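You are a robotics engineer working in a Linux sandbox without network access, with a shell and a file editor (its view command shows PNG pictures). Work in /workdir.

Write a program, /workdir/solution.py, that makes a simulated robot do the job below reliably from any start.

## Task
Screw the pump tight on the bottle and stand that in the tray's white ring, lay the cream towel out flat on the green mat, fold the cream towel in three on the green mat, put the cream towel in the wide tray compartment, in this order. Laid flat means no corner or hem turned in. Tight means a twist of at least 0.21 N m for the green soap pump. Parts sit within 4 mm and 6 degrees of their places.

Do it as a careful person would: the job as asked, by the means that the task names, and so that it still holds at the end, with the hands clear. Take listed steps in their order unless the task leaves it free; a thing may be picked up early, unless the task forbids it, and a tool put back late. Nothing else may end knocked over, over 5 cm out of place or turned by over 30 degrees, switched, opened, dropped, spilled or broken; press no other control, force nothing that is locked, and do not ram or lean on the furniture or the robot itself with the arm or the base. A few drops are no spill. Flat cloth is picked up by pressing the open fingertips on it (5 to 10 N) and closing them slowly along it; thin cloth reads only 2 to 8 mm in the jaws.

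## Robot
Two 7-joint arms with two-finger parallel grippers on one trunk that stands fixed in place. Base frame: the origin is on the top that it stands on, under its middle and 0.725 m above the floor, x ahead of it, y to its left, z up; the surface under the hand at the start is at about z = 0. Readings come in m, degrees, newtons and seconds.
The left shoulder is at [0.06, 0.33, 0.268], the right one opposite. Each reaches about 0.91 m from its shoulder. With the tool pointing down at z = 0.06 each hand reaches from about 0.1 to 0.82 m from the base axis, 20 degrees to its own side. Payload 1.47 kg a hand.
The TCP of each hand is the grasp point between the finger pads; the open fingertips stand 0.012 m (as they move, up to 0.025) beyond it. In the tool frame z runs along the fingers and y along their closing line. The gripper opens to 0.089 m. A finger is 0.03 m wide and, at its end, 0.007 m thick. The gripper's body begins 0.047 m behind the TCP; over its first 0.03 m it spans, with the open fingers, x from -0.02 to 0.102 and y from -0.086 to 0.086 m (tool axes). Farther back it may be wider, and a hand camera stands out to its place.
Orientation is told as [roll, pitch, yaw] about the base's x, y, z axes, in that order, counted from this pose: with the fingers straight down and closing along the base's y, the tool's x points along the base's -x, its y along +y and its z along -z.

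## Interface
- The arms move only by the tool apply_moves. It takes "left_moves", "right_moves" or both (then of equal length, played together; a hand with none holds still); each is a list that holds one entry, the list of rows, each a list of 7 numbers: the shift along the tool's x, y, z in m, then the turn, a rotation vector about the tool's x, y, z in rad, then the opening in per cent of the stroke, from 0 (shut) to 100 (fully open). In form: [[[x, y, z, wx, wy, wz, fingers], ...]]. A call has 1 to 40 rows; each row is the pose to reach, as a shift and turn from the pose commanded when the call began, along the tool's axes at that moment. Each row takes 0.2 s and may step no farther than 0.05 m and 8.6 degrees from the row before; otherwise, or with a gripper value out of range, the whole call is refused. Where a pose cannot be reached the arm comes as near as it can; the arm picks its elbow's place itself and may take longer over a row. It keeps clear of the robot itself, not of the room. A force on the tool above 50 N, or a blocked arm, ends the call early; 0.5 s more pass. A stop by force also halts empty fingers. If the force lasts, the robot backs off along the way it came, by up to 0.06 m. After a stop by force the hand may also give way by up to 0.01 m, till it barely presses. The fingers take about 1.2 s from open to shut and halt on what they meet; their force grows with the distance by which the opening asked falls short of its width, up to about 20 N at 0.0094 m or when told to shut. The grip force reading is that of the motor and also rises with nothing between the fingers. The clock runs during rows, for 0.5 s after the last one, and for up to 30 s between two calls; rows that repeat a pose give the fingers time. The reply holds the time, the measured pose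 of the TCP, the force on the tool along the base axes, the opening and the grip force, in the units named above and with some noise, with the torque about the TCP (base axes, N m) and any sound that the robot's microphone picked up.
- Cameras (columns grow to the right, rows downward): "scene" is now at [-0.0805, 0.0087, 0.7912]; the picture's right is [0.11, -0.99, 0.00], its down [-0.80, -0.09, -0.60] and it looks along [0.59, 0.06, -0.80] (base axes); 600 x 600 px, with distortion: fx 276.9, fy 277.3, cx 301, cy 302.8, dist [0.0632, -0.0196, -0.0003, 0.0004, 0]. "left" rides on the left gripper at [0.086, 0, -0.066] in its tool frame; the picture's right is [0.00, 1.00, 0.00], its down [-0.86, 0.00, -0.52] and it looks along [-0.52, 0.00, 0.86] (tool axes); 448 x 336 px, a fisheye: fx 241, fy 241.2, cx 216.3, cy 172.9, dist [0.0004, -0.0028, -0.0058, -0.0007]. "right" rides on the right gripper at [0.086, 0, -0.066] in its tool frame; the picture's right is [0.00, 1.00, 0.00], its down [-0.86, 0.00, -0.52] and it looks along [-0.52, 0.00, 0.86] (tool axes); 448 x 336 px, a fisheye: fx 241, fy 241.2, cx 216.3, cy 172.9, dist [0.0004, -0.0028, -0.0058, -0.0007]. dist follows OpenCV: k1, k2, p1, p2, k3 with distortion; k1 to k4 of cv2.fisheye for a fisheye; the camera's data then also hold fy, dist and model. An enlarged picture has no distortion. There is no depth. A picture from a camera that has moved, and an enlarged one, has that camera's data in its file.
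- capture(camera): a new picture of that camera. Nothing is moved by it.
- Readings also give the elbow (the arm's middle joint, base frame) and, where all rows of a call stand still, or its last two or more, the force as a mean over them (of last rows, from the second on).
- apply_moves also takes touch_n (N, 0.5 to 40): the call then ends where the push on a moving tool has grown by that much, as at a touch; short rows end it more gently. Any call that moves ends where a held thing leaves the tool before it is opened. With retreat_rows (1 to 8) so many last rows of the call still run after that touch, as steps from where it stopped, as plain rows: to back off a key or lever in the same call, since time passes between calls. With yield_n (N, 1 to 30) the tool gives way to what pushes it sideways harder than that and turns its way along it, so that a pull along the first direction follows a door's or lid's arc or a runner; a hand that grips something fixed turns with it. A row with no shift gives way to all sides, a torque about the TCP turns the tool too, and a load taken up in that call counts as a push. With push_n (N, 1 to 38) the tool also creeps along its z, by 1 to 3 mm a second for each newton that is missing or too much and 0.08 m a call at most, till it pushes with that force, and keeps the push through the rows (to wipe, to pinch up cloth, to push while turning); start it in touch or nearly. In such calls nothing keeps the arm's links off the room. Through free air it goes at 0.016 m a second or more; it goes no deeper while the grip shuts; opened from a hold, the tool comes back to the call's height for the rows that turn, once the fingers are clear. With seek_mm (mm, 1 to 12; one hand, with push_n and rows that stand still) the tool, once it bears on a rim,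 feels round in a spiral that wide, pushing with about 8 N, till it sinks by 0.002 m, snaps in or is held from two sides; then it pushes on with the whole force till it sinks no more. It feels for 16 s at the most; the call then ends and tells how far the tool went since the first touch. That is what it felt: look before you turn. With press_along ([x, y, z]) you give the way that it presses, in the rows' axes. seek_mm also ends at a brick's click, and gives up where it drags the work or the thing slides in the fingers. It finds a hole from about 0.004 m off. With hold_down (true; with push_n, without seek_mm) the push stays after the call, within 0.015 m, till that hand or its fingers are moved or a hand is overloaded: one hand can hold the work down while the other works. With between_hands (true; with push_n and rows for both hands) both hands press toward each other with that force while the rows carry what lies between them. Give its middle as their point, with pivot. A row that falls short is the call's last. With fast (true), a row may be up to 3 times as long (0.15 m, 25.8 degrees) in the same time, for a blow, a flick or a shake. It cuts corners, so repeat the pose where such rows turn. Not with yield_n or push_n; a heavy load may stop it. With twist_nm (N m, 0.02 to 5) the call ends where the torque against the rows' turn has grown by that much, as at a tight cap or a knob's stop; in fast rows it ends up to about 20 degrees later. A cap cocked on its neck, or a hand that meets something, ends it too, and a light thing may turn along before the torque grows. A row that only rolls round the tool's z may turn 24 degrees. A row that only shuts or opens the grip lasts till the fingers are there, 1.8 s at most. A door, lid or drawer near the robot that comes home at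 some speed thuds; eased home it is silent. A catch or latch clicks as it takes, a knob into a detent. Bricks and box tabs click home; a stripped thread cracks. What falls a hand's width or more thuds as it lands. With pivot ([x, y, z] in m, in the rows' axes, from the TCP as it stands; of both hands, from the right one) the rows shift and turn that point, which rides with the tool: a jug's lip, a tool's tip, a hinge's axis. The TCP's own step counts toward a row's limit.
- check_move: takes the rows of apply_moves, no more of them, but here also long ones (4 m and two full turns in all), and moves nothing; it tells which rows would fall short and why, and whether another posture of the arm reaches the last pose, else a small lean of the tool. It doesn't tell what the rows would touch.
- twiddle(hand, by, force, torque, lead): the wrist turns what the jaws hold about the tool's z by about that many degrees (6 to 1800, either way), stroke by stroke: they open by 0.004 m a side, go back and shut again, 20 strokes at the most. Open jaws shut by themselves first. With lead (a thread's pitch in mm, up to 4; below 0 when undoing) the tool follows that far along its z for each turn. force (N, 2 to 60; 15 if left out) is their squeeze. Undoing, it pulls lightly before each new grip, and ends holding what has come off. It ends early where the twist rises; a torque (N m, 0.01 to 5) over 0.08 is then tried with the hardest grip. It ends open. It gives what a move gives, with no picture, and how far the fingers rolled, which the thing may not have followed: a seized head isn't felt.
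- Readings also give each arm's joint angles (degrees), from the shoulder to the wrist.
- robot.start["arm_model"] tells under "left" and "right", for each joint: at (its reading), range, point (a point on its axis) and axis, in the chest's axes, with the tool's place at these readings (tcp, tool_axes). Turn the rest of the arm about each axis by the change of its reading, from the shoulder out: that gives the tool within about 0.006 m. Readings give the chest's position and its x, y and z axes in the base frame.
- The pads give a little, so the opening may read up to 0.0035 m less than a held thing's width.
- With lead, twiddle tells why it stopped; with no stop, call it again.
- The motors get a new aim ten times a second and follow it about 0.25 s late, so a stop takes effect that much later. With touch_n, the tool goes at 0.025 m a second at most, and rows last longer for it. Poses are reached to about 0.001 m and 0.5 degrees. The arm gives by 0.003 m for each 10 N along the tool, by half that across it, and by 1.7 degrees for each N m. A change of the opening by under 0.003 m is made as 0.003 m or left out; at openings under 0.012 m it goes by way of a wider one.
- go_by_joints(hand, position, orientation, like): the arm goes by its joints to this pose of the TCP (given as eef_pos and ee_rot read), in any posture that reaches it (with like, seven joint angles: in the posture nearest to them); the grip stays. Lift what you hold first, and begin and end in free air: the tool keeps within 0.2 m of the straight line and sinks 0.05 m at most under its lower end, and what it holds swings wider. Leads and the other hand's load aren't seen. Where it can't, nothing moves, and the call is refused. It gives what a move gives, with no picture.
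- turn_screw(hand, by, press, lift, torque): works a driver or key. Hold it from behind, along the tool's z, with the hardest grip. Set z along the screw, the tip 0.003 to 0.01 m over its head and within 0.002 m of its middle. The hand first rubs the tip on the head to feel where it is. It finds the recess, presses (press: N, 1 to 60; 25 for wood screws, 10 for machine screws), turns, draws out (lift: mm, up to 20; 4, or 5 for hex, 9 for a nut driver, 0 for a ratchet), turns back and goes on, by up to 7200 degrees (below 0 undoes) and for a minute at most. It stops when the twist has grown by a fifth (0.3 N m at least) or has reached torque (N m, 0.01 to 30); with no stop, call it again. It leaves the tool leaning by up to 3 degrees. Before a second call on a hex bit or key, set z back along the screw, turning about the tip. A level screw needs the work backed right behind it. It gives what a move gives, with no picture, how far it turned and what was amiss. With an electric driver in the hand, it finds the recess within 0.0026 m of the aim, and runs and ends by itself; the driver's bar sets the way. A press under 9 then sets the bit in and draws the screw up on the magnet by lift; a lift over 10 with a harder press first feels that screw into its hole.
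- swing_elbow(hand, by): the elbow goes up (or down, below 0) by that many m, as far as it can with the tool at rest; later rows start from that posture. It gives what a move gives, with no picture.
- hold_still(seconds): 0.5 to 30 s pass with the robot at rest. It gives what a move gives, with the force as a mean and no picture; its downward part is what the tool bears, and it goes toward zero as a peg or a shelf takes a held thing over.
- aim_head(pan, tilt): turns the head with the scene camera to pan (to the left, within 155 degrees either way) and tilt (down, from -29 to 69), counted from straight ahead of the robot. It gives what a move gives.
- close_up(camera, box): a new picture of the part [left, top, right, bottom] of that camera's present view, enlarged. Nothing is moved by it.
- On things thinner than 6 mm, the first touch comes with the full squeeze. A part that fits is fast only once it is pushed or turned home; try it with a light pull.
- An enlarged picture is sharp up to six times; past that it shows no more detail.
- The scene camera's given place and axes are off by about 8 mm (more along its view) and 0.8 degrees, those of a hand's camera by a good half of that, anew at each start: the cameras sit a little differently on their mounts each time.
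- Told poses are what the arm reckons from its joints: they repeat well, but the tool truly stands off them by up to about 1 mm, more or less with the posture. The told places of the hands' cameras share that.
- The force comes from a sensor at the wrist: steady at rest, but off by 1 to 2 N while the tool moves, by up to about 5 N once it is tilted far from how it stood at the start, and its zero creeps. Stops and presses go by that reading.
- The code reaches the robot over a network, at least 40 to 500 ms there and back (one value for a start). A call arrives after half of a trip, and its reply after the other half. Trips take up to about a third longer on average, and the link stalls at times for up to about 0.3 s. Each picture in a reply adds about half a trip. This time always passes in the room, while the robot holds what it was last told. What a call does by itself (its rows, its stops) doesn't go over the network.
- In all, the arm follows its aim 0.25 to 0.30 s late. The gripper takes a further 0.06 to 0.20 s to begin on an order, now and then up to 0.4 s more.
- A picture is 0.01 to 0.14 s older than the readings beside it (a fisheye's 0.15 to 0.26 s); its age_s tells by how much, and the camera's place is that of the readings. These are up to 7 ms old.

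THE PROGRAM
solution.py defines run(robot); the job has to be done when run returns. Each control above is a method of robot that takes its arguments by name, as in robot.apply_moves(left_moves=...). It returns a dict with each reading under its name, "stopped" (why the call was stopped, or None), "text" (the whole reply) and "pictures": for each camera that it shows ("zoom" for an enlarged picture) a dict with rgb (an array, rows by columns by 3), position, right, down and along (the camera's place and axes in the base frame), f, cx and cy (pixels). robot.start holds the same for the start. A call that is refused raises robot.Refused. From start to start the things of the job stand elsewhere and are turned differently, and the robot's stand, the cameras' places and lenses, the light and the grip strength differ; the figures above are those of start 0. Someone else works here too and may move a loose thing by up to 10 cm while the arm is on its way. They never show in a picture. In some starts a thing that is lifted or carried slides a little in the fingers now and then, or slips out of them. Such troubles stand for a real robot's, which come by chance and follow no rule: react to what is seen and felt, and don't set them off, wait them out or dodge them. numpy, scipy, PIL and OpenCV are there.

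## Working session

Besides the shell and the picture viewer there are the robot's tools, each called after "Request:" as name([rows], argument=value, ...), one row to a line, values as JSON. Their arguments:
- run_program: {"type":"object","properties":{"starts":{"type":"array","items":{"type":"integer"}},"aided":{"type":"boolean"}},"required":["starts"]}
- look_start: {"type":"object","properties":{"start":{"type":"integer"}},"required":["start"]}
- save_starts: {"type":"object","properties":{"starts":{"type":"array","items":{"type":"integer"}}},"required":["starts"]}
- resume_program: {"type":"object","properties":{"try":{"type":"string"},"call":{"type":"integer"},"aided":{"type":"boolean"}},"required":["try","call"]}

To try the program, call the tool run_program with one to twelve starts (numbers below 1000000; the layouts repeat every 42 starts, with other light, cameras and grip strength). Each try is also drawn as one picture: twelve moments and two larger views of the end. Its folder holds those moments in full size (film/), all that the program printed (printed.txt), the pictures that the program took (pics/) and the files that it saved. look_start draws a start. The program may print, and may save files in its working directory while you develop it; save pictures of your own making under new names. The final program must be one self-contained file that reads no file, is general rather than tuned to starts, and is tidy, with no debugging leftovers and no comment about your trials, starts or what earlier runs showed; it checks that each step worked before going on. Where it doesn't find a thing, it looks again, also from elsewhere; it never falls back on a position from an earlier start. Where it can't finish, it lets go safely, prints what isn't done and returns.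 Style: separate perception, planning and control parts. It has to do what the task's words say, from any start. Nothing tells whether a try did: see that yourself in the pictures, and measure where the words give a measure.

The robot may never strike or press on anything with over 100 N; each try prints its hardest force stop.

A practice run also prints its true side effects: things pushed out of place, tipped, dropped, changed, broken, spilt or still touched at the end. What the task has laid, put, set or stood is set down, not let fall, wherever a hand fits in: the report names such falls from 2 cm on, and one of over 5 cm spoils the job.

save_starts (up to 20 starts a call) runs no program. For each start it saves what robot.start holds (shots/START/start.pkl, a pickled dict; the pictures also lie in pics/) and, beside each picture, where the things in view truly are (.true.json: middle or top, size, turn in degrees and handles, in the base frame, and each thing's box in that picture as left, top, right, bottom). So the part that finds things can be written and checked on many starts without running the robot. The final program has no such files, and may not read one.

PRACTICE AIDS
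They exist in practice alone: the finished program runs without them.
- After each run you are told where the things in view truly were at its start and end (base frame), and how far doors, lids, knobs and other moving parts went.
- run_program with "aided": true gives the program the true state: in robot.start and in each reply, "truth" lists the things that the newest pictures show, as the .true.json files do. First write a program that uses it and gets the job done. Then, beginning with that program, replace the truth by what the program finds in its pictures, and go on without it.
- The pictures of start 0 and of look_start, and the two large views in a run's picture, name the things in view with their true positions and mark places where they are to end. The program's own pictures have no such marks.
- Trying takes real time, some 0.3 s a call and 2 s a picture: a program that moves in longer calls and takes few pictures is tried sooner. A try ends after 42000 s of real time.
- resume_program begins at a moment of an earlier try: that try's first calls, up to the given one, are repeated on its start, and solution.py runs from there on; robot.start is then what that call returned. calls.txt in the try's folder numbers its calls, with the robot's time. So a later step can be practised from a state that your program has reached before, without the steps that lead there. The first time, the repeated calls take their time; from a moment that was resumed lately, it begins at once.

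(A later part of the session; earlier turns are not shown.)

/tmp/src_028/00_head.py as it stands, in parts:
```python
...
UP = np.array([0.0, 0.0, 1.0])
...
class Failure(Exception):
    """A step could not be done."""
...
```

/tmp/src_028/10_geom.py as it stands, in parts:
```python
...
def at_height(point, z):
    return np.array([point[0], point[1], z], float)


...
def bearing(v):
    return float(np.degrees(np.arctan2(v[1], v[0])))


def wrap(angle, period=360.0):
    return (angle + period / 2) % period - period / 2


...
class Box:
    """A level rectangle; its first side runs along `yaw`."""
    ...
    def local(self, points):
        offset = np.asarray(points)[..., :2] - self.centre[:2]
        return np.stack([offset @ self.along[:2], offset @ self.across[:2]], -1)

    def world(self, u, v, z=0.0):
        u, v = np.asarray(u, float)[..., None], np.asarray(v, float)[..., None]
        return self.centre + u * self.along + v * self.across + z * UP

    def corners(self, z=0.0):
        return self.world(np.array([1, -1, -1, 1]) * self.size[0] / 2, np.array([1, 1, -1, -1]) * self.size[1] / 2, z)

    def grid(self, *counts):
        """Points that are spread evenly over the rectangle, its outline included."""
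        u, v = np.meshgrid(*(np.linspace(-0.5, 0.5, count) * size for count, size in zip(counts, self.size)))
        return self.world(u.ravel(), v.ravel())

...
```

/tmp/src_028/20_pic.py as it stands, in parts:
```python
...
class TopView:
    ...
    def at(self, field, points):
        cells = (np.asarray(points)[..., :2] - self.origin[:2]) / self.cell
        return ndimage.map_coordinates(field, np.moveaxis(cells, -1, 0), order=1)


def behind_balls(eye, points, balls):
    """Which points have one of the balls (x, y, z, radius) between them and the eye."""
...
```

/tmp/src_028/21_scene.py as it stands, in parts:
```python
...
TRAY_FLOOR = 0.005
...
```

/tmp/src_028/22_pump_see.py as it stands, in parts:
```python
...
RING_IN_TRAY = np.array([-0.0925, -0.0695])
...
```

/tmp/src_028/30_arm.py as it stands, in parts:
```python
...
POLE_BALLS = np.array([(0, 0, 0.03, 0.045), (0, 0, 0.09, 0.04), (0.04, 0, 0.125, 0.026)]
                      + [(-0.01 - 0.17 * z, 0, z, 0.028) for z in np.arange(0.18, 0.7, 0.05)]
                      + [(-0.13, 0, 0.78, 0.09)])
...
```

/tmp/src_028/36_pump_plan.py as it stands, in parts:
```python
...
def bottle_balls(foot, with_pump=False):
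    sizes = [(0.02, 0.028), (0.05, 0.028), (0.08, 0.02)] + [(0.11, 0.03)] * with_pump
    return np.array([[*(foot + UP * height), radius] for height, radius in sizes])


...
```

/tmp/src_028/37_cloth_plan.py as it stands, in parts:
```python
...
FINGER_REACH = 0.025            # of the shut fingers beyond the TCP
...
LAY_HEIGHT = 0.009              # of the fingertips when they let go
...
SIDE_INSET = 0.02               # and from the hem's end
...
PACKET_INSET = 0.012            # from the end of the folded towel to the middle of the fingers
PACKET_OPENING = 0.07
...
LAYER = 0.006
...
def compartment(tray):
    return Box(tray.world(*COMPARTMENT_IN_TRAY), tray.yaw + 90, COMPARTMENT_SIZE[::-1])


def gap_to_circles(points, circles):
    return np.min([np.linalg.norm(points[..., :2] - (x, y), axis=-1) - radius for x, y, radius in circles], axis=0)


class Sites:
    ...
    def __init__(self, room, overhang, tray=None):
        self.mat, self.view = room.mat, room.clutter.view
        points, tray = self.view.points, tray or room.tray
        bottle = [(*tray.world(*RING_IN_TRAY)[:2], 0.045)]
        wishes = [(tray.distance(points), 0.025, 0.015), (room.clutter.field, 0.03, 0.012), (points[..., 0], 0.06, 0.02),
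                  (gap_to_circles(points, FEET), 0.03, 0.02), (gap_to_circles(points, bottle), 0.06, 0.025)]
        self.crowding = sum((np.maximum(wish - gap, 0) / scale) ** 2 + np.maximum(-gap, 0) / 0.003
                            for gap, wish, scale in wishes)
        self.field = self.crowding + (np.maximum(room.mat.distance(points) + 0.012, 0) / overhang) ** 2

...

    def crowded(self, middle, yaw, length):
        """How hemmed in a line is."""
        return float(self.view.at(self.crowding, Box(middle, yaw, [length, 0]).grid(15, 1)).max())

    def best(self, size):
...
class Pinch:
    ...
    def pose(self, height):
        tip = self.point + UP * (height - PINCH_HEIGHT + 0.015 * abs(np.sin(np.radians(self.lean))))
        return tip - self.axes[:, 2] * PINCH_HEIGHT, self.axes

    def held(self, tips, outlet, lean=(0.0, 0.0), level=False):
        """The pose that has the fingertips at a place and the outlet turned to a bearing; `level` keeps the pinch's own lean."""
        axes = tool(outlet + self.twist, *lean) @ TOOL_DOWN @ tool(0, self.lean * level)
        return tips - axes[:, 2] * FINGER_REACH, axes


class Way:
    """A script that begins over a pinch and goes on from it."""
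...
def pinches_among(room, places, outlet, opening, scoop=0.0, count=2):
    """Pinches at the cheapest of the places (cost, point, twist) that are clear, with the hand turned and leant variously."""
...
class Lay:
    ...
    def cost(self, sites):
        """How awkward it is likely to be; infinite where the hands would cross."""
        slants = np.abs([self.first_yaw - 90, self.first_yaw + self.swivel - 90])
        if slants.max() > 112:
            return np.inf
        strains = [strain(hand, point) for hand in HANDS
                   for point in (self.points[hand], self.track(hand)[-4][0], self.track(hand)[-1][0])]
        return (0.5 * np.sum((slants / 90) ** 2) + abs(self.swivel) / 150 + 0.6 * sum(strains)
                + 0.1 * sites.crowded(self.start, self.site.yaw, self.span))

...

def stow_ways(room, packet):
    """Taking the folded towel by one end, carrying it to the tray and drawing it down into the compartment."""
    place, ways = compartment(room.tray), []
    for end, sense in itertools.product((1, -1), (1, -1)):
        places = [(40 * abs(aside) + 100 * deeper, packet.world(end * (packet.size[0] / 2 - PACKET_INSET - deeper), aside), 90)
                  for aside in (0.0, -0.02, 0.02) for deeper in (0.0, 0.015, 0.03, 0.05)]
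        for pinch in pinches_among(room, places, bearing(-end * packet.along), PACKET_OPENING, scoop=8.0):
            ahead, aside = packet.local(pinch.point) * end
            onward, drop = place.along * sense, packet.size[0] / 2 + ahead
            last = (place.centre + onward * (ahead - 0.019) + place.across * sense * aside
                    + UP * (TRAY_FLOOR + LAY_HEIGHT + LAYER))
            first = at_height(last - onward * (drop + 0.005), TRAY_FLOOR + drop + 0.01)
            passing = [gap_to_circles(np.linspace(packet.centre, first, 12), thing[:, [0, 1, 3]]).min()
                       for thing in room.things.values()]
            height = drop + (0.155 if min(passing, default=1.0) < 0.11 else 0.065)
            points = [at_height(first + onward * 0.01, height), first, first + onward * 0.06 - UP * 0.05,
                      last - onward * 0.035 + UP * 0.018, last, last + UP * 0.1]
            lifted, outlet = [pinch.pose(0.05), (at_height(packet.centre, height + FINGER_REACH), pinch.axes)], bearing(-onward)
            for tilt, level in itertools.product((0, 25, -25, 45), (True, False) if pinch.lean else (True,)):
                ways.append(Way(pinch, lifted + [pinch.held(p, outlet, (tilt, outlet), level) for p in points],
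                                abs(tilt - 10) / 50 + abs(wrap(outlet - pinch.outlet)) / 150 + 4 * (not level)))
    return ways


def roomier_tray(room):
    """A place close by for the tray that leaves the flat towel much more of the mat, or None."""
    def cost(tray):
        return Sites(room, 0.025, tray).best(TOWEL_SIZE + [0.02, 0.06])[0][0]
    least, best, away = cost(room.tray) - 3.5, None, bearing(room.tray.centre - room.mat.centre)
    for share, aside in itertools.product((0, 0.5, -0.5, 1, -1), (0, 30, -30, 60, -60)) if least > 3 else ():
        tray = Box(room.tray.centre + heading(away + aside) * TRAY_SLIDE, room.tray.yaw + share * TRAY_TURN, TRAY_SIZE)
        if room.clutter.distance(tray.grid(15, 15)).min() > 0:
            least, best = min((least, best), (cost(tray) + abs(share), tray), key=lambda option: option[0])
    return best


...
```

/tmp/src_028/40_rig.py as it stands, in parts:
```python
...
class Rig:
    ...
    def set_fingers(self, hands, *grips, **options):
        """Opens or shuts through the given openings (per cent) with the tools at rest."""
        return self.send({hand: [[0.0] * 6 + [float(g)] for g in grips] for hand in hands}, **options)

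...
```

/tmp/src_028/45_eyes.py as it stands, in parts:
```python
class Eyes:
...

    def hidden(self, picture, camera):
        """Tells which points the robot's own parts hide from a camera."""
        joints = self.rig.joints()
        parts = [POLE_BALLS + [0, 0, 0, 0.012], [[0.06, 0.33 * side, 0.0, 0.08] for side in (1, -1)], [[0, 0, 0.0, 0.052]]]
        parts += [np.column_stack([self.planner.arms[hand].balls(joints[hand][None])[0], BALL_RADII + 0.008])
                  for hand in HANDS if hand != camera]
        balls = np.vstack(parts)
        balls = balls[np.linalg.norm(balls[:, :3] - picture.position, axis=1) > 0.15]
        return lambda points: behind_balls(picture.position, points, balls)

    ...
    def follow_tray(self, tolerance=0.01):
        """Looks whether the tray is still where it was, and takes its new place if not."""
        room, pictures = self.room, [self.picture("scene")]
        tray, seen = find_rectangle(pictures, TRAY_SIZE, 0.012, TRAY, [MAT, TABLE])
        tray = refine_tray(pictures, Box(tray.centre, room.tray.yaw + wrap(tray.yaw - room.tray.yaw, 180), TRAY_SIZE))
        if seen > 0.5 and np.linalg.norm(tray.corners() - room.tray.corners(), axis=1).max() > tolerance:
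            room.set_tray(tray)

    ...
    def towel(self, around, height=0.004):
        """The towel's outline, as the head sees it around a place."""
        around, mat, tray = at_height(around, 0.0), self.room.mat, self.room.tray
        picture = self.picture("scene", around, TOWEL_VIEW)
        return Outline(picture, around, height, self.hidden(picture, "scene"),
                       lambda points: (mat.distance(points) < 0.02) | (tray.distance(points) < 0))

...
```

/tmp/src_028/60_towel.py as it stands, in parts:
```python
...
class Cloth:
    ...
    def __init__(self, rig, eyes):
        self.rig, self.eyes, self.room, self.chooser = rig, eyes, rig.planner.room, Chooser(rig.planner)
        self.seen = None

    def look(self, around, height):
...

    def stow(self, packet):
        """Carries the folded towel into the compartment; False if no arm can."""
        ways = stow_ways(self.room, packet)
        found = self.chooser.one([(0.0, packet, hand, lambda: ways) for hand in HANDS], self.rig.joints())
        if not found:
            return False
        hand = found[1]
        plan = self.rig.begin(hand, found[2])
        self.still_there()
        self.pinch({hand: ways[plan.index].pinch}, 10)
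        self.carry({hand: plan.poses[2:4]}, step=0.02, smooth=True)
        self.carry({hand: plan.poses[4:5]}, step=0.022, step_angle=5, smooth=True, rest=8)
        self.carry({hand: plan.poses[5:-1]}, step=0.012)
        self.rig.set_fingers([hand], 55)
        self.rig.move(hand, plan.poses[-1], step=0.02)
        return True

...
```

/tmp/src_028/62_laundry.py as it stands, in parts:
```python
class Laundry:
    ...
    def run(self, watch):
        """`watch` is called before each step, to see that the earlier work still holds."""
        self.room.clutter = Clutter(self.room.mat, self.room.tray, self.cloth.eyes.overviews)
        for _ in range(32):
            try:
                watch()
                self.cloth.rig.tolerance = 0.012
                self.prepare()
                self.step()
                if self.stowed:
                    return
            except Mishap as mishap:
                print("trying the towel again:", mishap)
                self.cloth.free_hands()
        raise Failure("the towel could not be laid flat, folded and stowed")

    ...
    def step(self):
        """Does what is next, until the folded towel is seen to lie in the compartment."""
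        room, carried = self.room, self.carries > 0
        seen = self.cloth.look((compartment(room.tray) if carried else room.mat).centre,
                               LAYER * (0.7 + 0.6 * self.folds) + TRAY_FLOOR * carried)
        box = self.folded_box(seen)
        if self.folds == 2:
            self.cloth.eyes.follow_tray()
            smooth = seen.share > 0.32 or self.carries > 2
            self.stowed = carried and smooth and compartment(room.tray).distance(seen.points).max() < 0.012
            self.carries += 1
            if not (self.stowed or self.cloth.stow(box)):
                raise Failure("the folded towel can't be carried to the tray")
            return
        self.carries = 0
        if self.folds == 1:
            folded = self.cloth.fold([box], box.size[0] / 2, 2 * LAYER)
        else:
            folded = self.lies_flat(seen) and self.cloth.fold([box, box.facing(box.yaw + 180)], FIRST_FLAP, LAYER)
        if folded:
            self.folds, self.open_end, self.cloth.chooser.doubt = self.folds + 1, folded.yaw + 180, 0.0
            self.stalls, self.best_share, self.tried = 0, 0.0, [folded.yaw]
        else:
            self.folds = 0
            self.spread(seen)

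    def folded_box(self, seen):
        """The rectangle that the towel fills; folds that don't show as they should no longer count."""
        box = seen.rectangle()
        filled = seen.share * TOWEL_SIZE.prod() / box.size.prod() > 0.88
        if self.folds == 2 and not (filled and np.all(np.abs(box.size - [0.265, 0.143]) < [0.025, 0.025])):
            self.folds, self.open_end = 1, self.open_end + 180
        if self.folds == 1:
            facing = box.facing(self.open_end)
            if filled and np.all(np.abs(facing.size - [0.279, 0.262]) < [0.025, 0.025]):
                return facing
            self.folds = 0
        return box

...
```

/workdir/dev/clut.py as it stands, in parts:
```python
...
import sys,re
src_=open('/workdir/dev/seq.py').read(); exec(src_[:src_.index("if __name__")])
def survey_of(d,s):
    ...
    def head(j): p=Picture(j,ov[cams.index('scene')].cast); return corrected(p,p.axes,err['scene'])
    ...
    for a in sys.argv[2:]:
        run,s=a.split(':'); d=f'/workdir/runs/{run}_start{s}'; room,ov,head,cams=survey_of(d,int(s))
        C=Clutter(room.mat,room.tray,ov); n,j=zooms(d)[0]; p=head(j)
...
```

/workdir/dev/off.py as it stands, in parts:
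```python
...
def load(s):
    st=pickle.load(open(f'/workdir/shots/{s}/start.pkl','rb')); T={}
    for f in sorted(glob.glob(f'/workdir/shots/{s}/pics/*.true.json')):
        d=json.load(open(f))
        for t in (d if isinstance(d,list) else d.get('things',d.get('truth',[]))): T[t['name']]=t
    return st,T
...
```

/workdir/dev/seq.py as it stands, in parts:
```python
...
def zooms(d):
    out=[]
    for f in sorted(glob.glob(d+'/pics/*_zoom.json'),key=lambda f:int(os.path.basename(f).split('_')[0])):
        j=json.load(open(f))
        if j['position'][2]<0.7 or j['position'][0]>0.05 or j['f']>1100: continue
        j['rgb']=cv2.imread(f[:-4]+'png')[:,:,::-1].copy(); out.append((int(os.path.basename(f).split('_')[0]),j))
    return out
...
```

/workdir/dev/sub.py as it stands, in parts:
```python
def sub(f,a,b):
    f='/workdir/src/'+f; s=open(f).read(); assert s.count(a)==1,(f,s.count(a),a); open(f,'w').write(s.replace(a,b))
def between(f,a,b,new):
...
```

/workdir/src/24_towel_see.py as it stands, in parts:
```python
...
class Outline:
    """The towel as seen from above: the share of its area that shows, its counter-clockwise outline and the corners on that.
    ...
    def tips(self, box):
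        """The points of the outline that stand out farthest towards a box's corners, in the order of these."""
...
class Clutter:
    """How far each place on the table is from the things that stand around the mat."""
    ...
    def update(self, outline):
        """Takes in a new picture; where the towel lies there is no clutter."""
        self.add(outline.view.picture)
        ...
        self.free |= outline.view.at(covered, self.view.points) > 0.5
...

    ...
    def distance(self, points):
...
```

View /tmp/q.png

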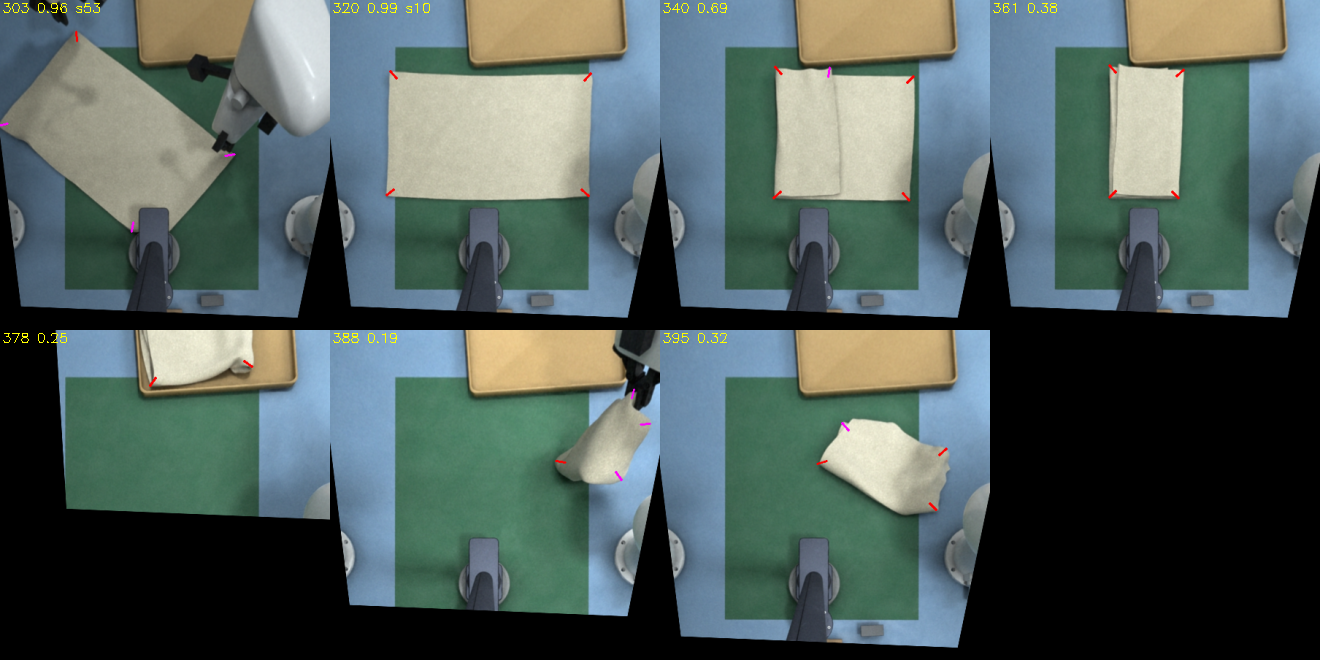

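```bash
cd /workdir; python3 dev/stowed.py 028 /tmp/st.png 296 297 301 303 307 310 315 323 329 332; cat runs/02[78]_start*/printed.txt | grep -i "again\|giving" | sed 's/[0-9.]\+//g' | sort | uniq -c; for d in runs/028_start*; do echo -n "$(basename $d | cut -c10-):$(wc -l < $d/calls.txt) "; done; grep -h -i "stow" runs/027_start*/printed.txt | head -30 | cut -c1-200
```

```text
      1 giving up: the towel could not be laid flat, folded and stowed; not done: laying the towel flat, folding it in three, putting it in the tray
      1 trying the pump again: a pose was out of reach
      1 trying the pump again: the bottle does not go into the ring
      2 trying the pump again: the fingers missed the collar
      7 trying the pump again: the left arm finds no way
      2 trying the pump again: the pump has slipped
      3 trying the pump again: the pump is no longer where it was seen
      2 trying the towel again: the arms would be in each other's way
      3 trying the towel again: the fingers closed on nothing
      2 trying the towel again: the right arm finds no way
      2 trying the towel again: the right hand doesn't get down to the towel
      1 trying the towel again: the towel was lost or a pose was out of reach
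296:227 297:287 301:390 303:340 307:326 310:252 313:448 315:256 317:787 323:313 329:471 332:309 
```

View /tmp/st.png

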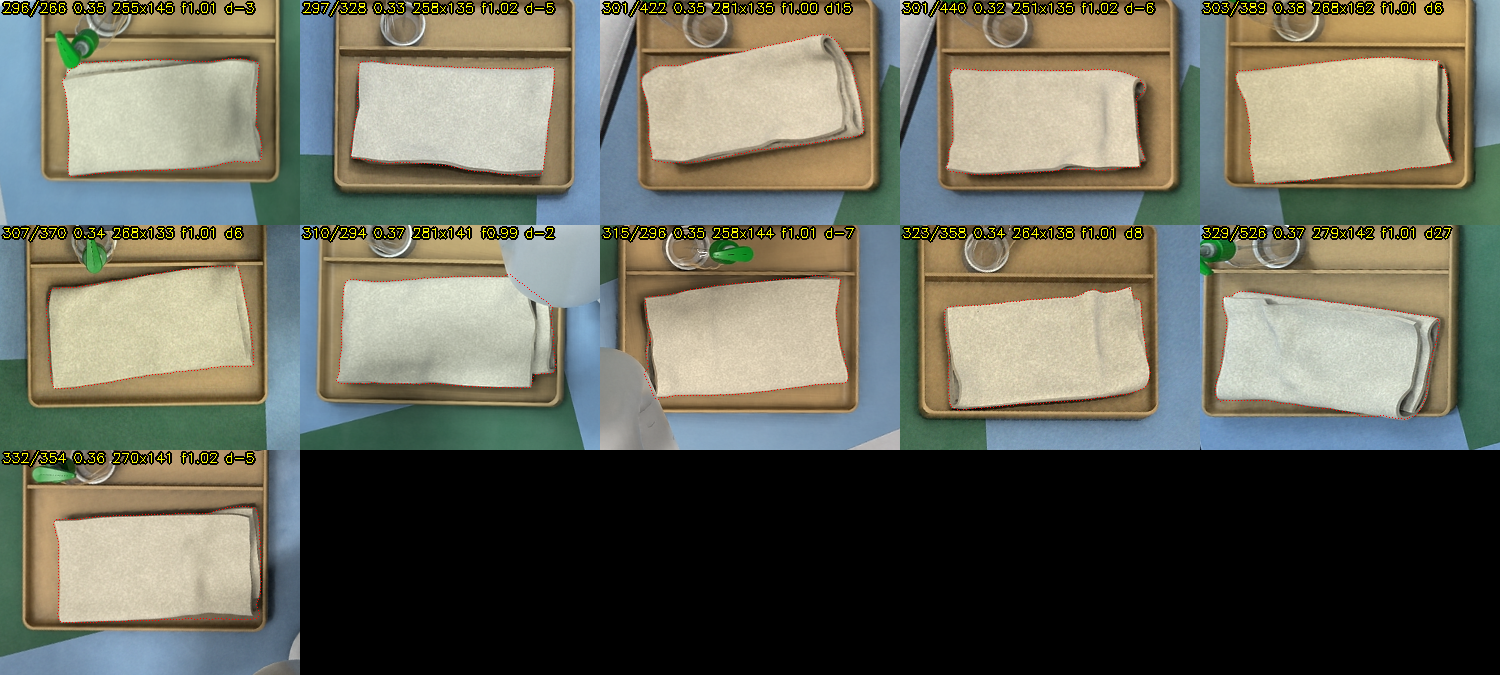

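```bash
cd /workdir; grep -n "things\[" src/*.py | cut -c1-200; grep -n -A14 "def .*_balls" src/3[56]*.py src/2[01]*.py src/10*.py | cut -c1-170 | head -90; grep -n -A32 "^class Room" src/35_plan.py
```

```text
src/35_plan.py:19:        self.things["bottle"] = np.vstack([bottle_balls(foot), head]) + [0, 0, 0, self.BOTTLE_MARGIN]
src/45_eyes.py:74:        room.things["survey"] = np.array([[*tray.centre[:2], 0.0, 0.24]])
src/45_eyes.py:81:        del room.things["survey"]
src/50_pump.py:88:        self.room.things["bottle"] = bottle_balls(self.offered.collar - UP * COLLAR_ON_THREAD, True)
src/50_pump.py:127:        self.room.things["bottle"] = bottle_balls(self.foot)
src/50_pump.py:255:                del self.room.things["bottle"]
src/50_pump.py:282:            self.room.things["bottle"] = bottle_balls(self.foot)
src/50_pump.py:300:            self.room.things["bottle"] = bottle_balls(pump.collar - UP * COLLAR_ON_THREAD, True)
src/50_pump.py:302:            del self.room.things["bottle"]
src/50_pump.py:376:        self.room.things["bottle"] = bottle_balls(pump.collar - UP * COLLAR_SEATED, True)
src/50_pump.py:378:        del self.room.things["bottle"]
src/36_pump_plan.py:37:def bottle_balls(foot, with_pump=False):
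src/36_pump_plan.py-38-    sizes = [(0.02, 0.028), (0.05, 0.028), (0.08, 0.02)] + [(0.11, 0.03)] * with_pump
src/36_pump_plan.py-39-    return np.array([[*(foot + UP * height), radius] for height, radius in sizes])
src/36_pump_plan.py-40-
src/36_pump_plan.py-41-
src/36_pump_plan.py-42-def side_grip(pump, way, lean):
src/36_pump_plan.py-43-    """The pose that takes the collar from a side, with the camera at the head's end."""
src/36_pump_plan.py-44-    way = unit(way - pump.stem * (way @ pump.stem))
src/36_pump_plan.py-45-    axes = turn(np.cross(way, pump.stem), -lean) @ np.column_stack([pump.stem, np.cross(way, pump.stem), way])
src/36_pump_plan.py-46-    return pump.collar - axes[:, 2] * COLLAR_RADIUS + pump.stem * 0.002, axes
src/36_pump_plan.py-47-
src/36_pump_plan.py-48-
src/36_pump_plan.py-49-def pick_ways(pump):
src/36_pump_plan.py-50-    """Directions and leans for taking the collar, each with its cost."""
src/36_pump_plan.py-51-    if pump.upright:
--
src/20_pic.py:99:def behind_balls(eye, points, balls):
src/20_pic.py-100-    """Which points have one of the balls (x, y, z, radius) between them and the eye."""
src/20_pic.py-101-    sight, hidden = unit(points - eye).astype(np.float32), np.zeros(points.shape[:-1], bool)
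src/20_pic.py-102-    for ball in balls:
src/20_pic.py-103-        offset = ball[:3] - eye
src/20_pic.py-104-        hidden |= sight @ offset.astype(np.float32) > np.sqrt(max(offset @ offset - ball[3] ** 2, 0.0))
src/20_pic.py-105-    return hidden
src/20_pic.py-106-
src/20_pic.py-107-
3:class Room:
4-    """Where the arms may go: low over the known work area only, and clear of the things in it."""
5-
6-    SAFE_HEIGHT = 0.36
7-    LOW_HEIGHT = 0.05
8-    BOTTLE_MARGIN = 0.008
9-
10-    def __init__(self):
11-        self.mat = self.tray = self.clutter = None
12-        self.things, self.misses = {}, []
13-        self.nozzle = 0.0           # the bearing of the pump's nozzle in the tray, once the bottle stands in the ring
14-
15-    def set_tray(self, tray):
16-        """Takes in a new place of the tray, with the bottle in its ring."""
17-        self.tray, foot = tray, tray.world(*RING_IN_TRAY, TRAY_FLOOR)
18-        head = [[*(foot + UP * 0.112), 0.022], [*(foot + UP * 0.126 + heading(tray.yaw + self.nozzle) * 0.022), 0.018]]
19-        self.things["bottle"] = np.vstack([bottle_balls(foot), head]) + [0, 0, 0, self.BOTTLE_MARGIN]
20-
21-    def floor(self, point):
22-        """The point on the tray's floor or on the table that lies under a point."""
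23-        return at_height(point, TRAY_FLOOR if self.tray.distance(point) < 0 else 0.0)
24-
25-    def gap(self, balls, ignore=()):
26-        centres, radii = balls[:, 4:], BALL_RADII[4:]
27-        x, y, z = centres[..., 0], centres[..., 1], centres[..., 2] - radii
28-        within = np.minimum(0.62 - np.abs(y) - radii, 0.95 - x - radii)
29-        low = np.minimum(np.minimum(0.43 - x - radii, x - radii + 0.17), z - self.LOW_HEIGHT)
30-        if self.mat is not None:
31-            off = self.mat.distance(centres)
32-            low = np.maximum(low, np.maximum(0.06 - off, np.minimum(0.11 - off - radii, z - self.LOW_HEIGHT)))
33-        if self.tray is not None:
34-            near = 0.33 - self.tray.distance(centres) - radii
35-            low = np.maximum(low, near)
```

```bash
cd /workdir; sed -n 35,181p src/35_plan.py; grep -n -B1 -A8 "BALL_RADII =\|^BALLS\|_BALLS =" src/30_arm.py | cut -c1-170 | head -50
```

```text
            low = np.maximum(low, near)
            if abs(self.tray.centre[1]) > 0.25:
                within = np.where(y * self.tray.centre[1] > 0, np.maximum(within, near), within)
        gaps = [within.min(1), np.maximum(low, z - self.SAFE_HEIGHT).min(1)]
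        if self.tray is not None:
            gaps.append(np.maximum(self.tray.distance(centres) - radii, z - 0.015)[:, :-2].min(1))
        if self.clutter is not None:
            gaps.append(np.maximum(self.clutter.distance(centres) - radii, z - 0.04).min(1))
        for name, thing in self.things.items():
            if name not in ignore:
                gaps.append(ball_gaps(centres, radii, thing[:, :3], thing[:, 3]))
        return np.min(gaps, axis=0)


class Plan:
    """One chosen way through a script: its number, its poses and the joints along them; `stops` ties these together."""

    def __init__(self, index, poses, joints, merit, counts):
        self.index, self.poses, self.joints, self.merit = index, poses, joints, merit
        self.stops = np.cumsum([0] + counts)


class Planner:
    """Chooses among scripts (lists of tool poses) by rehearsing them on the model of the arms."""

    def __init__(self, start, room):
        self.arms = {hand: Arm(start, hand) for hand in HANDS}
        self.room, self.refused = room, {hand: np.zeros((0, 7)) for hand in HANDS}

    def bar(self, hand, posture):
        """Notes a posture that the robot would not go to or go on from, so that plans avoid it."""
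        self.refused[hand] = np.vstack([self.refused[hand], posture])

    @staticmethod
    def _counts(*script_sets):
        return [max(steps_between(s[i], s[i + 1], 0.07, 16.0) for scripts in script_sets for s in scripts)
                for i in range(len(script_sets[0][0]) - 1)]

    def _rehearse(self, hand, scripts, counts, now, from_here, costs, ignore, other):
        """Feasible runs of the scripts, best first: script numbers, joints, balls and merits."""
        arm = self.arms[hand]
        paths = [s[:1] + [pose for a, b, n in zip(s, s[1:], counts) for pose in interpolate(a, b, n)] for s in scripts]
        positions = np.array([[pose[0] for pose in path] for path in paths])
        axes = np.array([[pose[1] for pose in path] for path in paths])
        if from_here:
            q, owner = np.tile(now, (len(scripts), 1)), np.arange(len(scripts))
        else:
            q, owner = arm.postures(positions[:, 0], axes[:, 0])
        other_balls = None if other is None else self.arms[OTHER[hand]].balls(other[None])[0]
        joints, balls = np.zeros((len(q), 0, 7)), np.zeros((len(q), 0, len(BALL_RADII), 3))
        ease = np.tile([1.0, 1.0], (len(q), 1))
        for k in range(positions.shape[1]):
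            if not len(q):
                break
            q, miss = arm.solve(q, positions[owner, k], axes[owner, k], 4 if k else 8)
            b = arm.balls(q)
            gap = np.minimum(arm.clearance(b), self.room.gap(b, ignore))
            if other_balls is not None:
                gap = np.minimum(gap, ball_gaps(b, BALL_RADII, other_balls, KEPT_RADII))
            if k or not from_here:
                ease = np.minimum(ease, np.stack([gap, arm.room_in_joints(q)], 1))
            keep = (miss < 0.004) & (ease[:, 0] > 0) & (ease[:, 1] > 0.01)
            joints, balls = np.concatenate([joints, q[:, None]], 1)[keep], np.concatenate([balls, b[:, None]], 1)[keep]
            q, owner, ease = q[keep], owner[keep], ease[keep]
        if not len(q):
            return owner, joints, balls, np.zeros(0)
        merit = (40 * np.minimum(ease[:, 0], 0.035) + 3 * np.minimum(ease[:, 1], 0.35) + 25 * np.minimum(ease[:, 1] - 0.1, 0)
                 + 4 * np.minimum(balls[:, :, FIRST_ELBOW_BALL, 2].min(1), 0.52)
                 - 0.12 * np.linalg.norm(joints[:, 0] - now, axis=1) - np.asarray(costs)[owner])
        merit -= 4 * np.sum(np.abs(joints[:, :1, :6] - self.refused[hand][:, :6]).max(-1) < 0.4, axis=1)
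        order = np.argsort(-merit)
        return owner[order], joints[order], balls[order], merit[order]

    def one(self, hand, scripts, now, costs=None, from_here=False, ignore=()):
        """Plans for one hand, best first, while the other arm stays where it is."""
        costs = np.zeros(len(scripts)) if costs is None else costs
        counts = self._counts(scripts)
        owner, joints, _, merit = self._rehearse(hand, scripts, counts, now[hand], from_here, costs, ignore, now[OTHER[hand]])
        return [Plan(int(i), scripts[i], q, m, counts) for i, q, m in zip(owner, joints, merit)]

    def both(self, scripts, now, costs=None, from_here=(), ignore=()):
        """The best pair of plans for both hands moving together, or None."""
        counts = self._counts(*scripts.values())
        runs = {}
        for hand in HANDS:
            cost = np.zeros(len(scripts[hand])) if costs is None else costs[hand]
            run = self._rehearse(hand, scripts[hand], counts, now[hand], hand in from_here, cost, ignore, None)
            if not len(run[0]):
                return None
            spread = np.argsort([np.sum(run[0][:i] == script) for i, script in enumerate(run[0])], kind="stable")
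            runs[hand] = [part[spread[:36]] for part in run]
        left, right = runs["left"], runs["right"]
        first = FIRST_ELBOW_BALL
        outer = slice(first, None)
        gaps = np.array([ball_gaps(b[None, :, outer], BALL_RADII[outer], right[2][:, :, outer], BALL_RADII[outer]).min(1)
                         for b in left[2]])
        for hand, shape in (("left", (-1, 1)), ("right", (1, -1))):
            base = runs[OTHER[hand]][2][0, 0, :first]
            gaps = np.minimum(gaps, ball_gaps(runs[hand][2], BALL_RADII, base, KEPT_RADII[:first]).min(1).reshape(shape))
        merit = np.where(gaps > 0.008, left[3][:, None] + right[3][None, :] + 60 * np.minimum(gaps, 0.04), -np.inf)
        best = np.unravel_index(np.argmax(merit), merit.shape)
        if not np.isfinite(merit[best]):
            return None
        return {hand: Plan(int(runs[hand][0][i]), scripts[hand][runs[hand][0][i]], runs[hand][1][i], merit[best], counts)
                for hand, i in zip(HANDS, best)}

    def swing_gap(self, hand, start, goal, other, ignore=(), laden=False):
        """Smallest gap on the way when all joints go evenly from one posture to another; a laden hand has to stay high."""
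        arm, way = self.arms[hand], np.linspace(start, goal, 24)
        balls, heights = arm.balls(way[1:-1]), arm.forward(way)[0][:, 2]
        other_balls = self.arms[OTHER[hand]].balls(other[None])[0]
        return min(arm.clearance(balls).min(), self.room.gap(balls, ignore).min(),
                   ball_gaps(balls, BALL_RADII, other_balls, BALL_RADII).min(),
                   heights.min() - min(heights[[0, -1]].min() - 0.035, 0.14) if laden else np.inf)

    def route(self, hand, goal, now, ignore=(), detour=False, laden=False):
        """Postures that lead to the goal posture: straight if that is clear, else by a higher way, else none."""
        arm, start, other = self.arms[hand], now[hand], now[OTHER[hand]]
        if not detour and self.swing_gap(hand, start, goal, other, ignore, laden) > 0.012:
            return [goal]
        ends = np.array([start, goal])
        tcp, axes = arm.forward(ends)[:2]
        raised, _ = arm.solve(ends, np.column_stack([tcp[:, :2], np.maximum(tcp[:, 2] + 0.05, 0.36)]), axes, 12)
        raised = np.where(arm.room_in_joints(raised)[:, None] > 0, raised, ends)
        rests = [np.r_[READY_POSTURE[:6], roll] for roll in (0.0, np.clip(start[6], -2, 2), np.clip(goal[6], -2, 2))]
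        routes = [] if detour else [[], [raised[0]], [raised[1]], [raised[0], raised[1]]]
        routes += [[rest] for rest in rests] + [[raised[0], rest, raised[1]] for rest in rests]
        gaps = np.array([min(self.swing_gap(hand, a, b, other, ignore, laden) for a, b in zip([start] + stops, stops + [goal]))
                         for stops in routes])
        best = np.argmax(np.minimum(gaps, 0.015) - 0.001 * np.array([len(stops) for stops in routes]))
        return routes[best] + [goal] if gaps[best] > min(0.0, self.swing_gap(hand, start, start, other, ignore)) - 0.003 else []

    def legs(self, hand, start, goal):
        """Postures on the even way from one to another, so many that the tool goes fairly straight between them."""
        for count in range(1, 6):
            way = self.arms[hand].forward(np.linspace(start, goal, 8 * count + 1))[0]
            parts = [way[8 * k:8 * k + 9] for k in range(count)]
            if all(np.linalg.norm(part - np.linspace(part[0], part[-1], 9), axis=1).max() < 0.16
                   and part[:, 2].min() > part[[0, -1], 2].min() - 0.035 for part in parts):
                break
        return np.linspace(start, goal, count + 1)[1:]

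    def reachable(self, hand, plans, now):
        """The best of the plans to whose beginning there is a route, or None."""
        return next((plan for plan in plans[:1] + plans[1:24:4] if self.route(hand, plan.joints[0], now)), None)


3-# Balls that cover the right arm: (link, x, y, z, radius), from the shoulder with all joints at zero.
4:ARM_BALLS = np.array([
5-    (0, 0, 0, -0.235, 0.060), (0, 0, 0, -0.160, 0.052), (1, 0, 0, -0.080, 0.052), (1, 0, 0, 0.000, 0.058),
6-    (2, 0, 0.085, 0.000, 0.055), (2, 0, 0.080, 0.105, 0.052), (2, 0, 0, 0.130, 0.055), (2, 0, 0, 0.210, 0.050),
7-    (3, 0.045, 0, 0.285, 0.062), (4, 0.050, -0.085, 0.293, 0.052), (4, -0.010, -0.075, 0.385, 0.050),
8-    (4, -0.025, 0, 0.420, 0.050), (4, -0.025, 0, 0.490, 0.046), (5, -0.025, -0.050, 0.555, 0.042),
9-    (5, -0.025, -0.055, 0.635, 0.044), (6, -0.025, 0.010, 0.635, 0.048), (6, -0.101, 0, 0.635, 0.048),
10-    (6, -0.101, 0, 0.705, 0.044)])
11-# Balls that cover a gripper and its camera: (x, y, z, radius) in the tool frame.
12:HAND_BALLS = np.array([
13-    (0, 0, -0.125, 0.040), (0, 0, -0.1, 0.037), (0, 0, -0.075, 0.030), (0.048, 0, -0.095, 0.022), (0.084, 0, -0.073, 0.024),
14-    (-0.04, 0, -0.104, 0.03), (0, 0.028, -0.108, 0.026), (0, -0.028, -0.108, 0.026),
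15-    (0, 0.050, -0.062, 0.022), (0, -0.050, -0.062, 0.022), (0, 0.025, -0.020, 0.017), (0, -0.025, -0.020, 0.017)])
16:BALL_RADII = np.r_[ARM_BALLS[:, 4], HAND_BALLS[:, 3]]
17-KEPT_RADII = BALL_RADII + 0.017 * (np.arange(len(BALL_RADII)) < 4)          # as the other arm has to keep off them
18-FIRST_HAND_BALL = len(ARM_BALLS)
19-FIRST_WRIST_BALL = FIRST_HAND_BALL - 4
20-FIRST_ELBOW_BALL = 8
21-# The head's pole with its bracket: (x, y, z, radius).
22:POLE_BALLS = np.array([(0, 0, 0.03, 0.045), (0, 0, 0.09, 0.04), (0.04, 0, 0.125, 0.026)]
23-                      + [(-0.01 - 0.17 * z, 0, z, 0.028) for z in np.arange(0.18, 0.7, 0.05)]
24-                      + [(-0.13, 0, 0.78, 0.09)])
25-SHOULDER_SWEEP = 0.155          # the room that an arm needs about its shoulder to swing freely
26-READY_POSTURE = np.radians([0, -32, 0, 118, 0, 94, 0])
27-REST_POSTURE = np.radians([0, -32, 0, 100, 0, 40, 0])
28-
29-
30-def ball_gaps(a, radii_a, b, radii_b):
```

```bash
cd /workdir; cat dev/off.py | head -30; cat > dev/clut2.py <<'E'
# clut2.py run:start...: how well the clutter map holds the small module over all looks of a try
import sys
src_=open('/workdir/dev/clut.py').read(); exec(src_[:src_.rindex("if __name__")])
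for a in sys.argv[1:]:
    run,s=a.split(':'); d=f'/workdir/runs/{run}_start{s}'; room,ov,head,cams=survey_of(d,int(s)); T=load(int(s)%42)[1]
    t=T.get('blank module') if isinstance(T,dict) else next((x for x in T if x['name']=='blank module'),None)
    if not t: print(a,'none'); continue
    b=Box(t['centre'],t['yaw'],t['size'][:2]); C=Clutter(room.mat,room.tray,ov); out=[f'{C.distance(b.corners()).max()*1000:.0f}/{C.distance(b.centre[None])[0]*1000:.0f}']
    for n,j in zooms(d)[:40]:
        p=head(j); o=Outline(p,room.mat.centre,0.004,lambda P:behind_balls(p.position,P,(POLE_BALLS+[0,0,0,0.012])[:-2]),lambda P:room.mat.distance(P)<0.02)
        C.update(o); v=f'{C.distance(b.corners()).max()*1000:.0f}/{C.distance(b.centre[None])[0]*1000:.0f}'
        if v!=out[-1].split('@')[0]: out.append(v+f'@{n}')
    print(a,' '.join(out),flush=True)
E
python3 dev/clut2.py 028:296 028:303 028:307 028:310 & python3 dev/clut2.py 028:315 028:323 028:332 028:313; wait
```

```text
# offline helper: loads the library
import glob,pickle,json,sys
src=''.join(open(f).read() for f in sorted(glob.glob('/workdir/src/[0-8]*.py')))
exec(compile(src,'lib','exec'),globals())
np.set_printoptions(precision=4,suppress=True,linewidth=200)
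def load(s):
    st=pickle.load(open(f'/workdir/shots/{s}/start.pkl','rb')); T={}
    for f in sorted(glob.glob(f'/workdir/shots/{s}/pics/*.true.json')):
        d=json.load(open(f))
        for t in (d if isinstance(d,list) else d.get('things',d.get('truth',[]))): T[t['name']]=t
    return st,T
def true_room(T):
    room=Room()
    room.mat=Box(T['green mat']['top'],T['green mat']['yaw'],T['green mat']['size'])
    t=T['washstand tray']; room.tray=Box(t['centre'],t['yaw'],t['size'][:2])
    if 'ribbed bottle' in T:
        c=T['ribbed bottle']['centre']; room.things['bottle']=np.array([[c[0],c[1],z,r] for z,r in((0.025,0.028),(0.055,0.028),(0.085,0.018))])
    return room
def why(arm,room,q):
    b=arm.balls(q); radii, elbow, wrist, hand = BALL_RADII, FIRST_ELBOW_BALL, FIRST_WRIST_BALL, FIRST_HAND_BALL
    return dict(wrist_base=ball_gaps(b[:, wrist:], radii[wrist:], b[:, :elbow], radii[:elbow]),
      hand_fore=ball_gaps(b[:, hand:], radii[hand:], b[:, elbow:wrist + 2], radii[elbow:wrist + 2]) + 0.01,
      pole=ball_gaps(b[:, 4:], radii[4:], POLE_BALLS[:, :3], POLE_BALLS[:, 3]),room=room.gap(b),joints=arm.room_in_joints(q))
def loadpic(f,fix=True):
    d=pickle.load(open(f,'rb')); p=Picture(d['pic']); p=Picture(d['pic'],colour_cast([p])); T=d['truth']
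    if fix:
        room=true_room(T); mat,err=calibrate([(d['camera'],p.axes,p)],room.mat); p=corrected(p,p.axes,err[d['camera']])
        ch=turn(UP,room.mat.yaw-mat.yaw); p=p.carried(ch,room.mat.centre-ch@mat.centre)
    return p,T
def draw_outline(o,scale=0.6):
028:296 17/-9
028:315 12/-15
028:323 8/-19 10/-12@250 11/-8@274
028:332 none
028:313 none
028:303 13/-14
028:307 none
028:310 15/-13
```

```bash
cd /workdir; cat > /tmp/e.py <<'E'
exec(open('/workdir/dev/sub.py').read())
f='src/37_cloth_plan.py'
sub(f,"""        self.mat, self.view = room.mat, room.clutter.view
""","""        self.clutter, self.mat, self.view = room.clutter, room.mat, room.clutter.view
""")
sub(f,"(room.clutter.field, 0.03, 0.012)","(room.clutter.field, 0.035, 0.012)")
sub(f,'''    def crowded(self, middle, yaw, length):
        """How hemmed in a line is."""
        return float(self.view.at(self.crowding, Box(middle, yaw, [length, 0]).grid(15, 1)).max())
''','''    def sweep_cost(self, middle, yaw, length):
        """The cost of hanging the towel low over a line; the small things about would tip at its touch."""
        line = Box(middle, yaw, [length, 0]).grid(31, 1)
        nearness = max(0.035 - self.clutter.distance(line).min(), 0)
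        return 0.1 * float(self.view.at(self.crowding, line).max()) + (nearness / 0.016) ** 2
''')
sub(f,"+ 0.1 * sites.crowded(self.start, self.site.yaw, self.span))","+ sites.sweep_cost(self.start, self.site.yaw, self.span + 2 * SIDE_INSET))")
between(f,"def stow_ways(room, packet):","def roomier_tray",'''def stow_ways(room, packet, shun):
    """Taking the folded towel by one end, carrying it to the tray and drawing it down into the compartment.

    The end towards the point `shun` is left alone. Cloth that sticks out ahead of the fingers must not be dragged."""
    place, ways = compartment(room.tray), []
    for end, sense in itertools.product((1, -1), (1, -1)):
        if shun is not None and packet.local(shun)[0] * end > 0:
            continue
        places = [(70 * abs(aside) + 100 * deeper, packet.world(end * (packet.size[0] / 2 - PACKET_INSET - deeper), aside), 90)
                  for aside in (0.0, -0.02, 0.02) for deeper in np.linspace(0, 0.05, 9)]
        for pinch in pinches_among(room, places, bearing(-end * packet.along), PACKET_OPENING, scoop=8.0, count=3):
            ahead, aside = packet.local(pinch.point) * end
            onward, drop = place.along * sense, packet.size[0] / 2 + ahead
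            loose = max(packet.size[0] - drop - PACKET_OPENING / 2, 0)
            last = (place.centre + onward * (ahead - 0.019) + place.across * sense * aside
                    + UP * (TRAY_FLOOR + LAY_HEIGHT + LAYER))
            first = at_height(last - onward * (drop + 0.005), TRAY_FLOOR + drop + 0.01)
            passing = [gap_to_circles(np.linspace(packet.centre, first, 12), thing[:, [0, 1, 3]]).min()
                       for thing in room.things.values()]
            height = drop + (0.155 if min(passing, default=1.0) < 0.11 else 0.065)
            points = [at_height(first + onward * 0.01, height), first, first + onward * 0.06 - UP * 0.05,
                      last - onward * (0.035 - 1.4 * loose) + UP * (0.018 + loose), last, last + UP * 0.1]
            lifted, outlet = [pinch.pose(0.05), (at_height(packet.centre, height + FINGER_REACH), pinch.axes)], bearing(-onward)
            for tilt, level in itertools.product((0, 25, -25, 45), (True, False) if pinch.lean else (True,)):
                ways.append(Way(pinch, lifted + [pinch.held(p, outlet, (tilt, outlet), level) for p in points],
                                abs(tilt - 10) / 50 + abs(wrap(outlet - pinch.outlet)) / 150 + 4 * (not level) + 60 * loose))
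    return ways


''')
f='src/60_towel.py'
sub(f,"        self.seen = None\n","        self.seen = self.held_end = None\n")
sub(f,'''    def stow(self, packet):
        """Carries the folded towel into the compartment; False if no arm can."""
        ways = stow_ways(self.room, packet)
''','''    def stow(self, packet, by_other_end):
        """Carries the folded towel into the compartment; False if no arm can."""
        ways = stow_ways(self.room, packet, self.held_end if by_other_end else None)
''')
sub(f,"""        self.rig.set_fingers([hand], 55)
""","""        self.held_end = self.rig.tips(hand)
        self.rig.set_fingers([hand], 55)
""")
f='src/45_eyes.py'
sub(f,'''    def hidden(self, picture, camera):
        """Tells which points the robot's own parts hide from a camera."""
''','''    def hidden(self, picture, camera, things=()):
        """Tells which points the robot's own parts, or the balls of other things, hide from a camera."""
''')
sub(f,"balls = np.vstack(parts)\n","balls = np.vstack([*parts, *things])\n")
sub(f,'''        return Outline(picture, around, height, self.hidden(picture, "scene"),
''','''        bottle = bottle_balls(tray.world(*RING_IN_TRAY, TRAY_FLOOR)) + [0, 0, 0, 0.003]
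        return Outline(picture, around, height, self.hidden(picture, "scene", [bottle]),
''')
f='src/62_laundry.py'
sub(f,"range(32)","range(26)")
between(f,"        if self.folds == 2:\n            self.cloth.eyes.follow_tray()","        self.carries = 0\n","""        if self.folds == 2:
            self.put_away(seen, box)
            return
""")
sub(f,'''    def folded_box(self, seen):''','''    def put_away(self, seen, packet):
        """Carries the folded towel to the tray unless it lies there well; as each carry rumples it, more and more may pass."""
        self.cloth.eyes.follow_tray()
        overhang = compartment(self.room.tray).distance(seen.points).max()
        inside = self.carries > 0 and overhang < min(0.008 + 0.008 * self.carries, 0.035)
        tucked = packet.size[0] < 0.24 and self.carries == 1
        self.carries += 1
        if inside and not tucked:
            self.stowed = True
        elif not self.cloth.stow(packet, inside):
            self.stowed = inside
            if not inside:
                raise Failure("the folded towel can't be carried to the tray")

    def folded_box(self, seen):''')
sub(f,'''        if self.folds == 2 and not (filled and np.all(np.abs(box.size - [0.265, 0.143]) < [0.025, 0.025])):
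''','''        least, most = ([0.2, 0.118], [0.295, 0.175]) if self.carries else ([0.24, 0.118], [0.29, 0.168])
        if self.folds == 2 and not (filled and np.all((least < box.size) & (box.size < most))):
''')
E
python3 /tmp/e.py; sed -n 38,80p src/62_laundry.py
```

```text
        if self.homes is None or self.tray is not self.room.tray:
            self.homes, self.tray = self.cloth.homes(), self.room.tray

    def step(self):
        """Does what is next, until the folded towel is seen to lie in the compartment."""
        room, carried = self.room, self.carries > 0
        seen = self.cloth.look((compartment(room.tray) if carried else room.mat).centre,
                               LAYER * (0.7 + 0.6 * self.folds) + TRAY_FLOOR * carried)
        box = self.folded_box(seen)
        if self.folds == 2:
            self.cloth.eyes.follow_tray()
            smooth = seen.share > 0.32 or self.carries > 2
            self.stowed = carried and smooth and compartment(room.tray).distance(seen.points).max() < 0.012
            self.carries += 1
            if not (self.stowed or self.cloth.stow(box)):
                raise Failure("the folded towel can't be carried to the tray")
            return
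        self.carries = 0
        if self.folds == 1:
            folded = self.cloth.fold([box], box.size[0] / 2, 2 * LAYER)
        else:
            folded = self.lies_flat(seen) and self.cloth.fold([box, box.facing(box.yaw + 180)], FIRST_FLAP, LAYER)
        if folded:
            self.folds, self.open_end, self.cloth.chooser.doubt = self.folds + 1, folded.yaw + 180, 0.0
            self.stalls, self.best_share, self.tried = 0, 0.0, [folded.yaw]
        else:
            self.folds = 0
            self.spread(seen)

    def folded_box(self, seen):
        """The rectangle that the towel fills; folds that don't show as they should no longer count."""
        box = seen.rectangle()
        filled = seen.share * TOWEL_SIZE.prod() / box.size.prod() > 0.88
        if self.folds == 2 and not (filled and np.all(np.abs(box.size - [0.265, 0.143]) < [0.025, 0.025])):
            self.folds, self.open_end = 1, self.open_end + 180
        if self.folds == 1:
            facing = box.facing(self.open_end)
            if filled and np.all(np.abs(facing.size - [0.279, 0.262]) < [0.025, 0.025]):
                return facing
            self.folds = 0
        return box

    def lies_flat(self, seen):Traceback (most recent call last):
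  File "/tmp/e.py", line 3, in <module>
    sub(f,"""        self.mat, self.view = room.mat, room.clutter.view
    ~~~^^^^^^^^^^^^^^^^^^^^^^^^^^^^^^^^^^^^^^^^^^^^^^^^^^^^^^^^^^^^^^^
    ""","""        self.clutter, self.mat, self.view = room.clutter, room.mat, room.clutter.view
    ^^^^^^^^^^^^^^^^^^^^^^^^^^^^^^^^^^^^^^^^^^^^^^^^^^^^^^^^^^^^^^^^^^^^^^^^^^^^^^^^^^^^^^^^^^^^
    """)
    ^^^^
  File "<string>", line 2, in sub
FileNotFoundError: [Errno 2] No such file or directory: '/workdir/src/src/37_cloth_plan.py'
```

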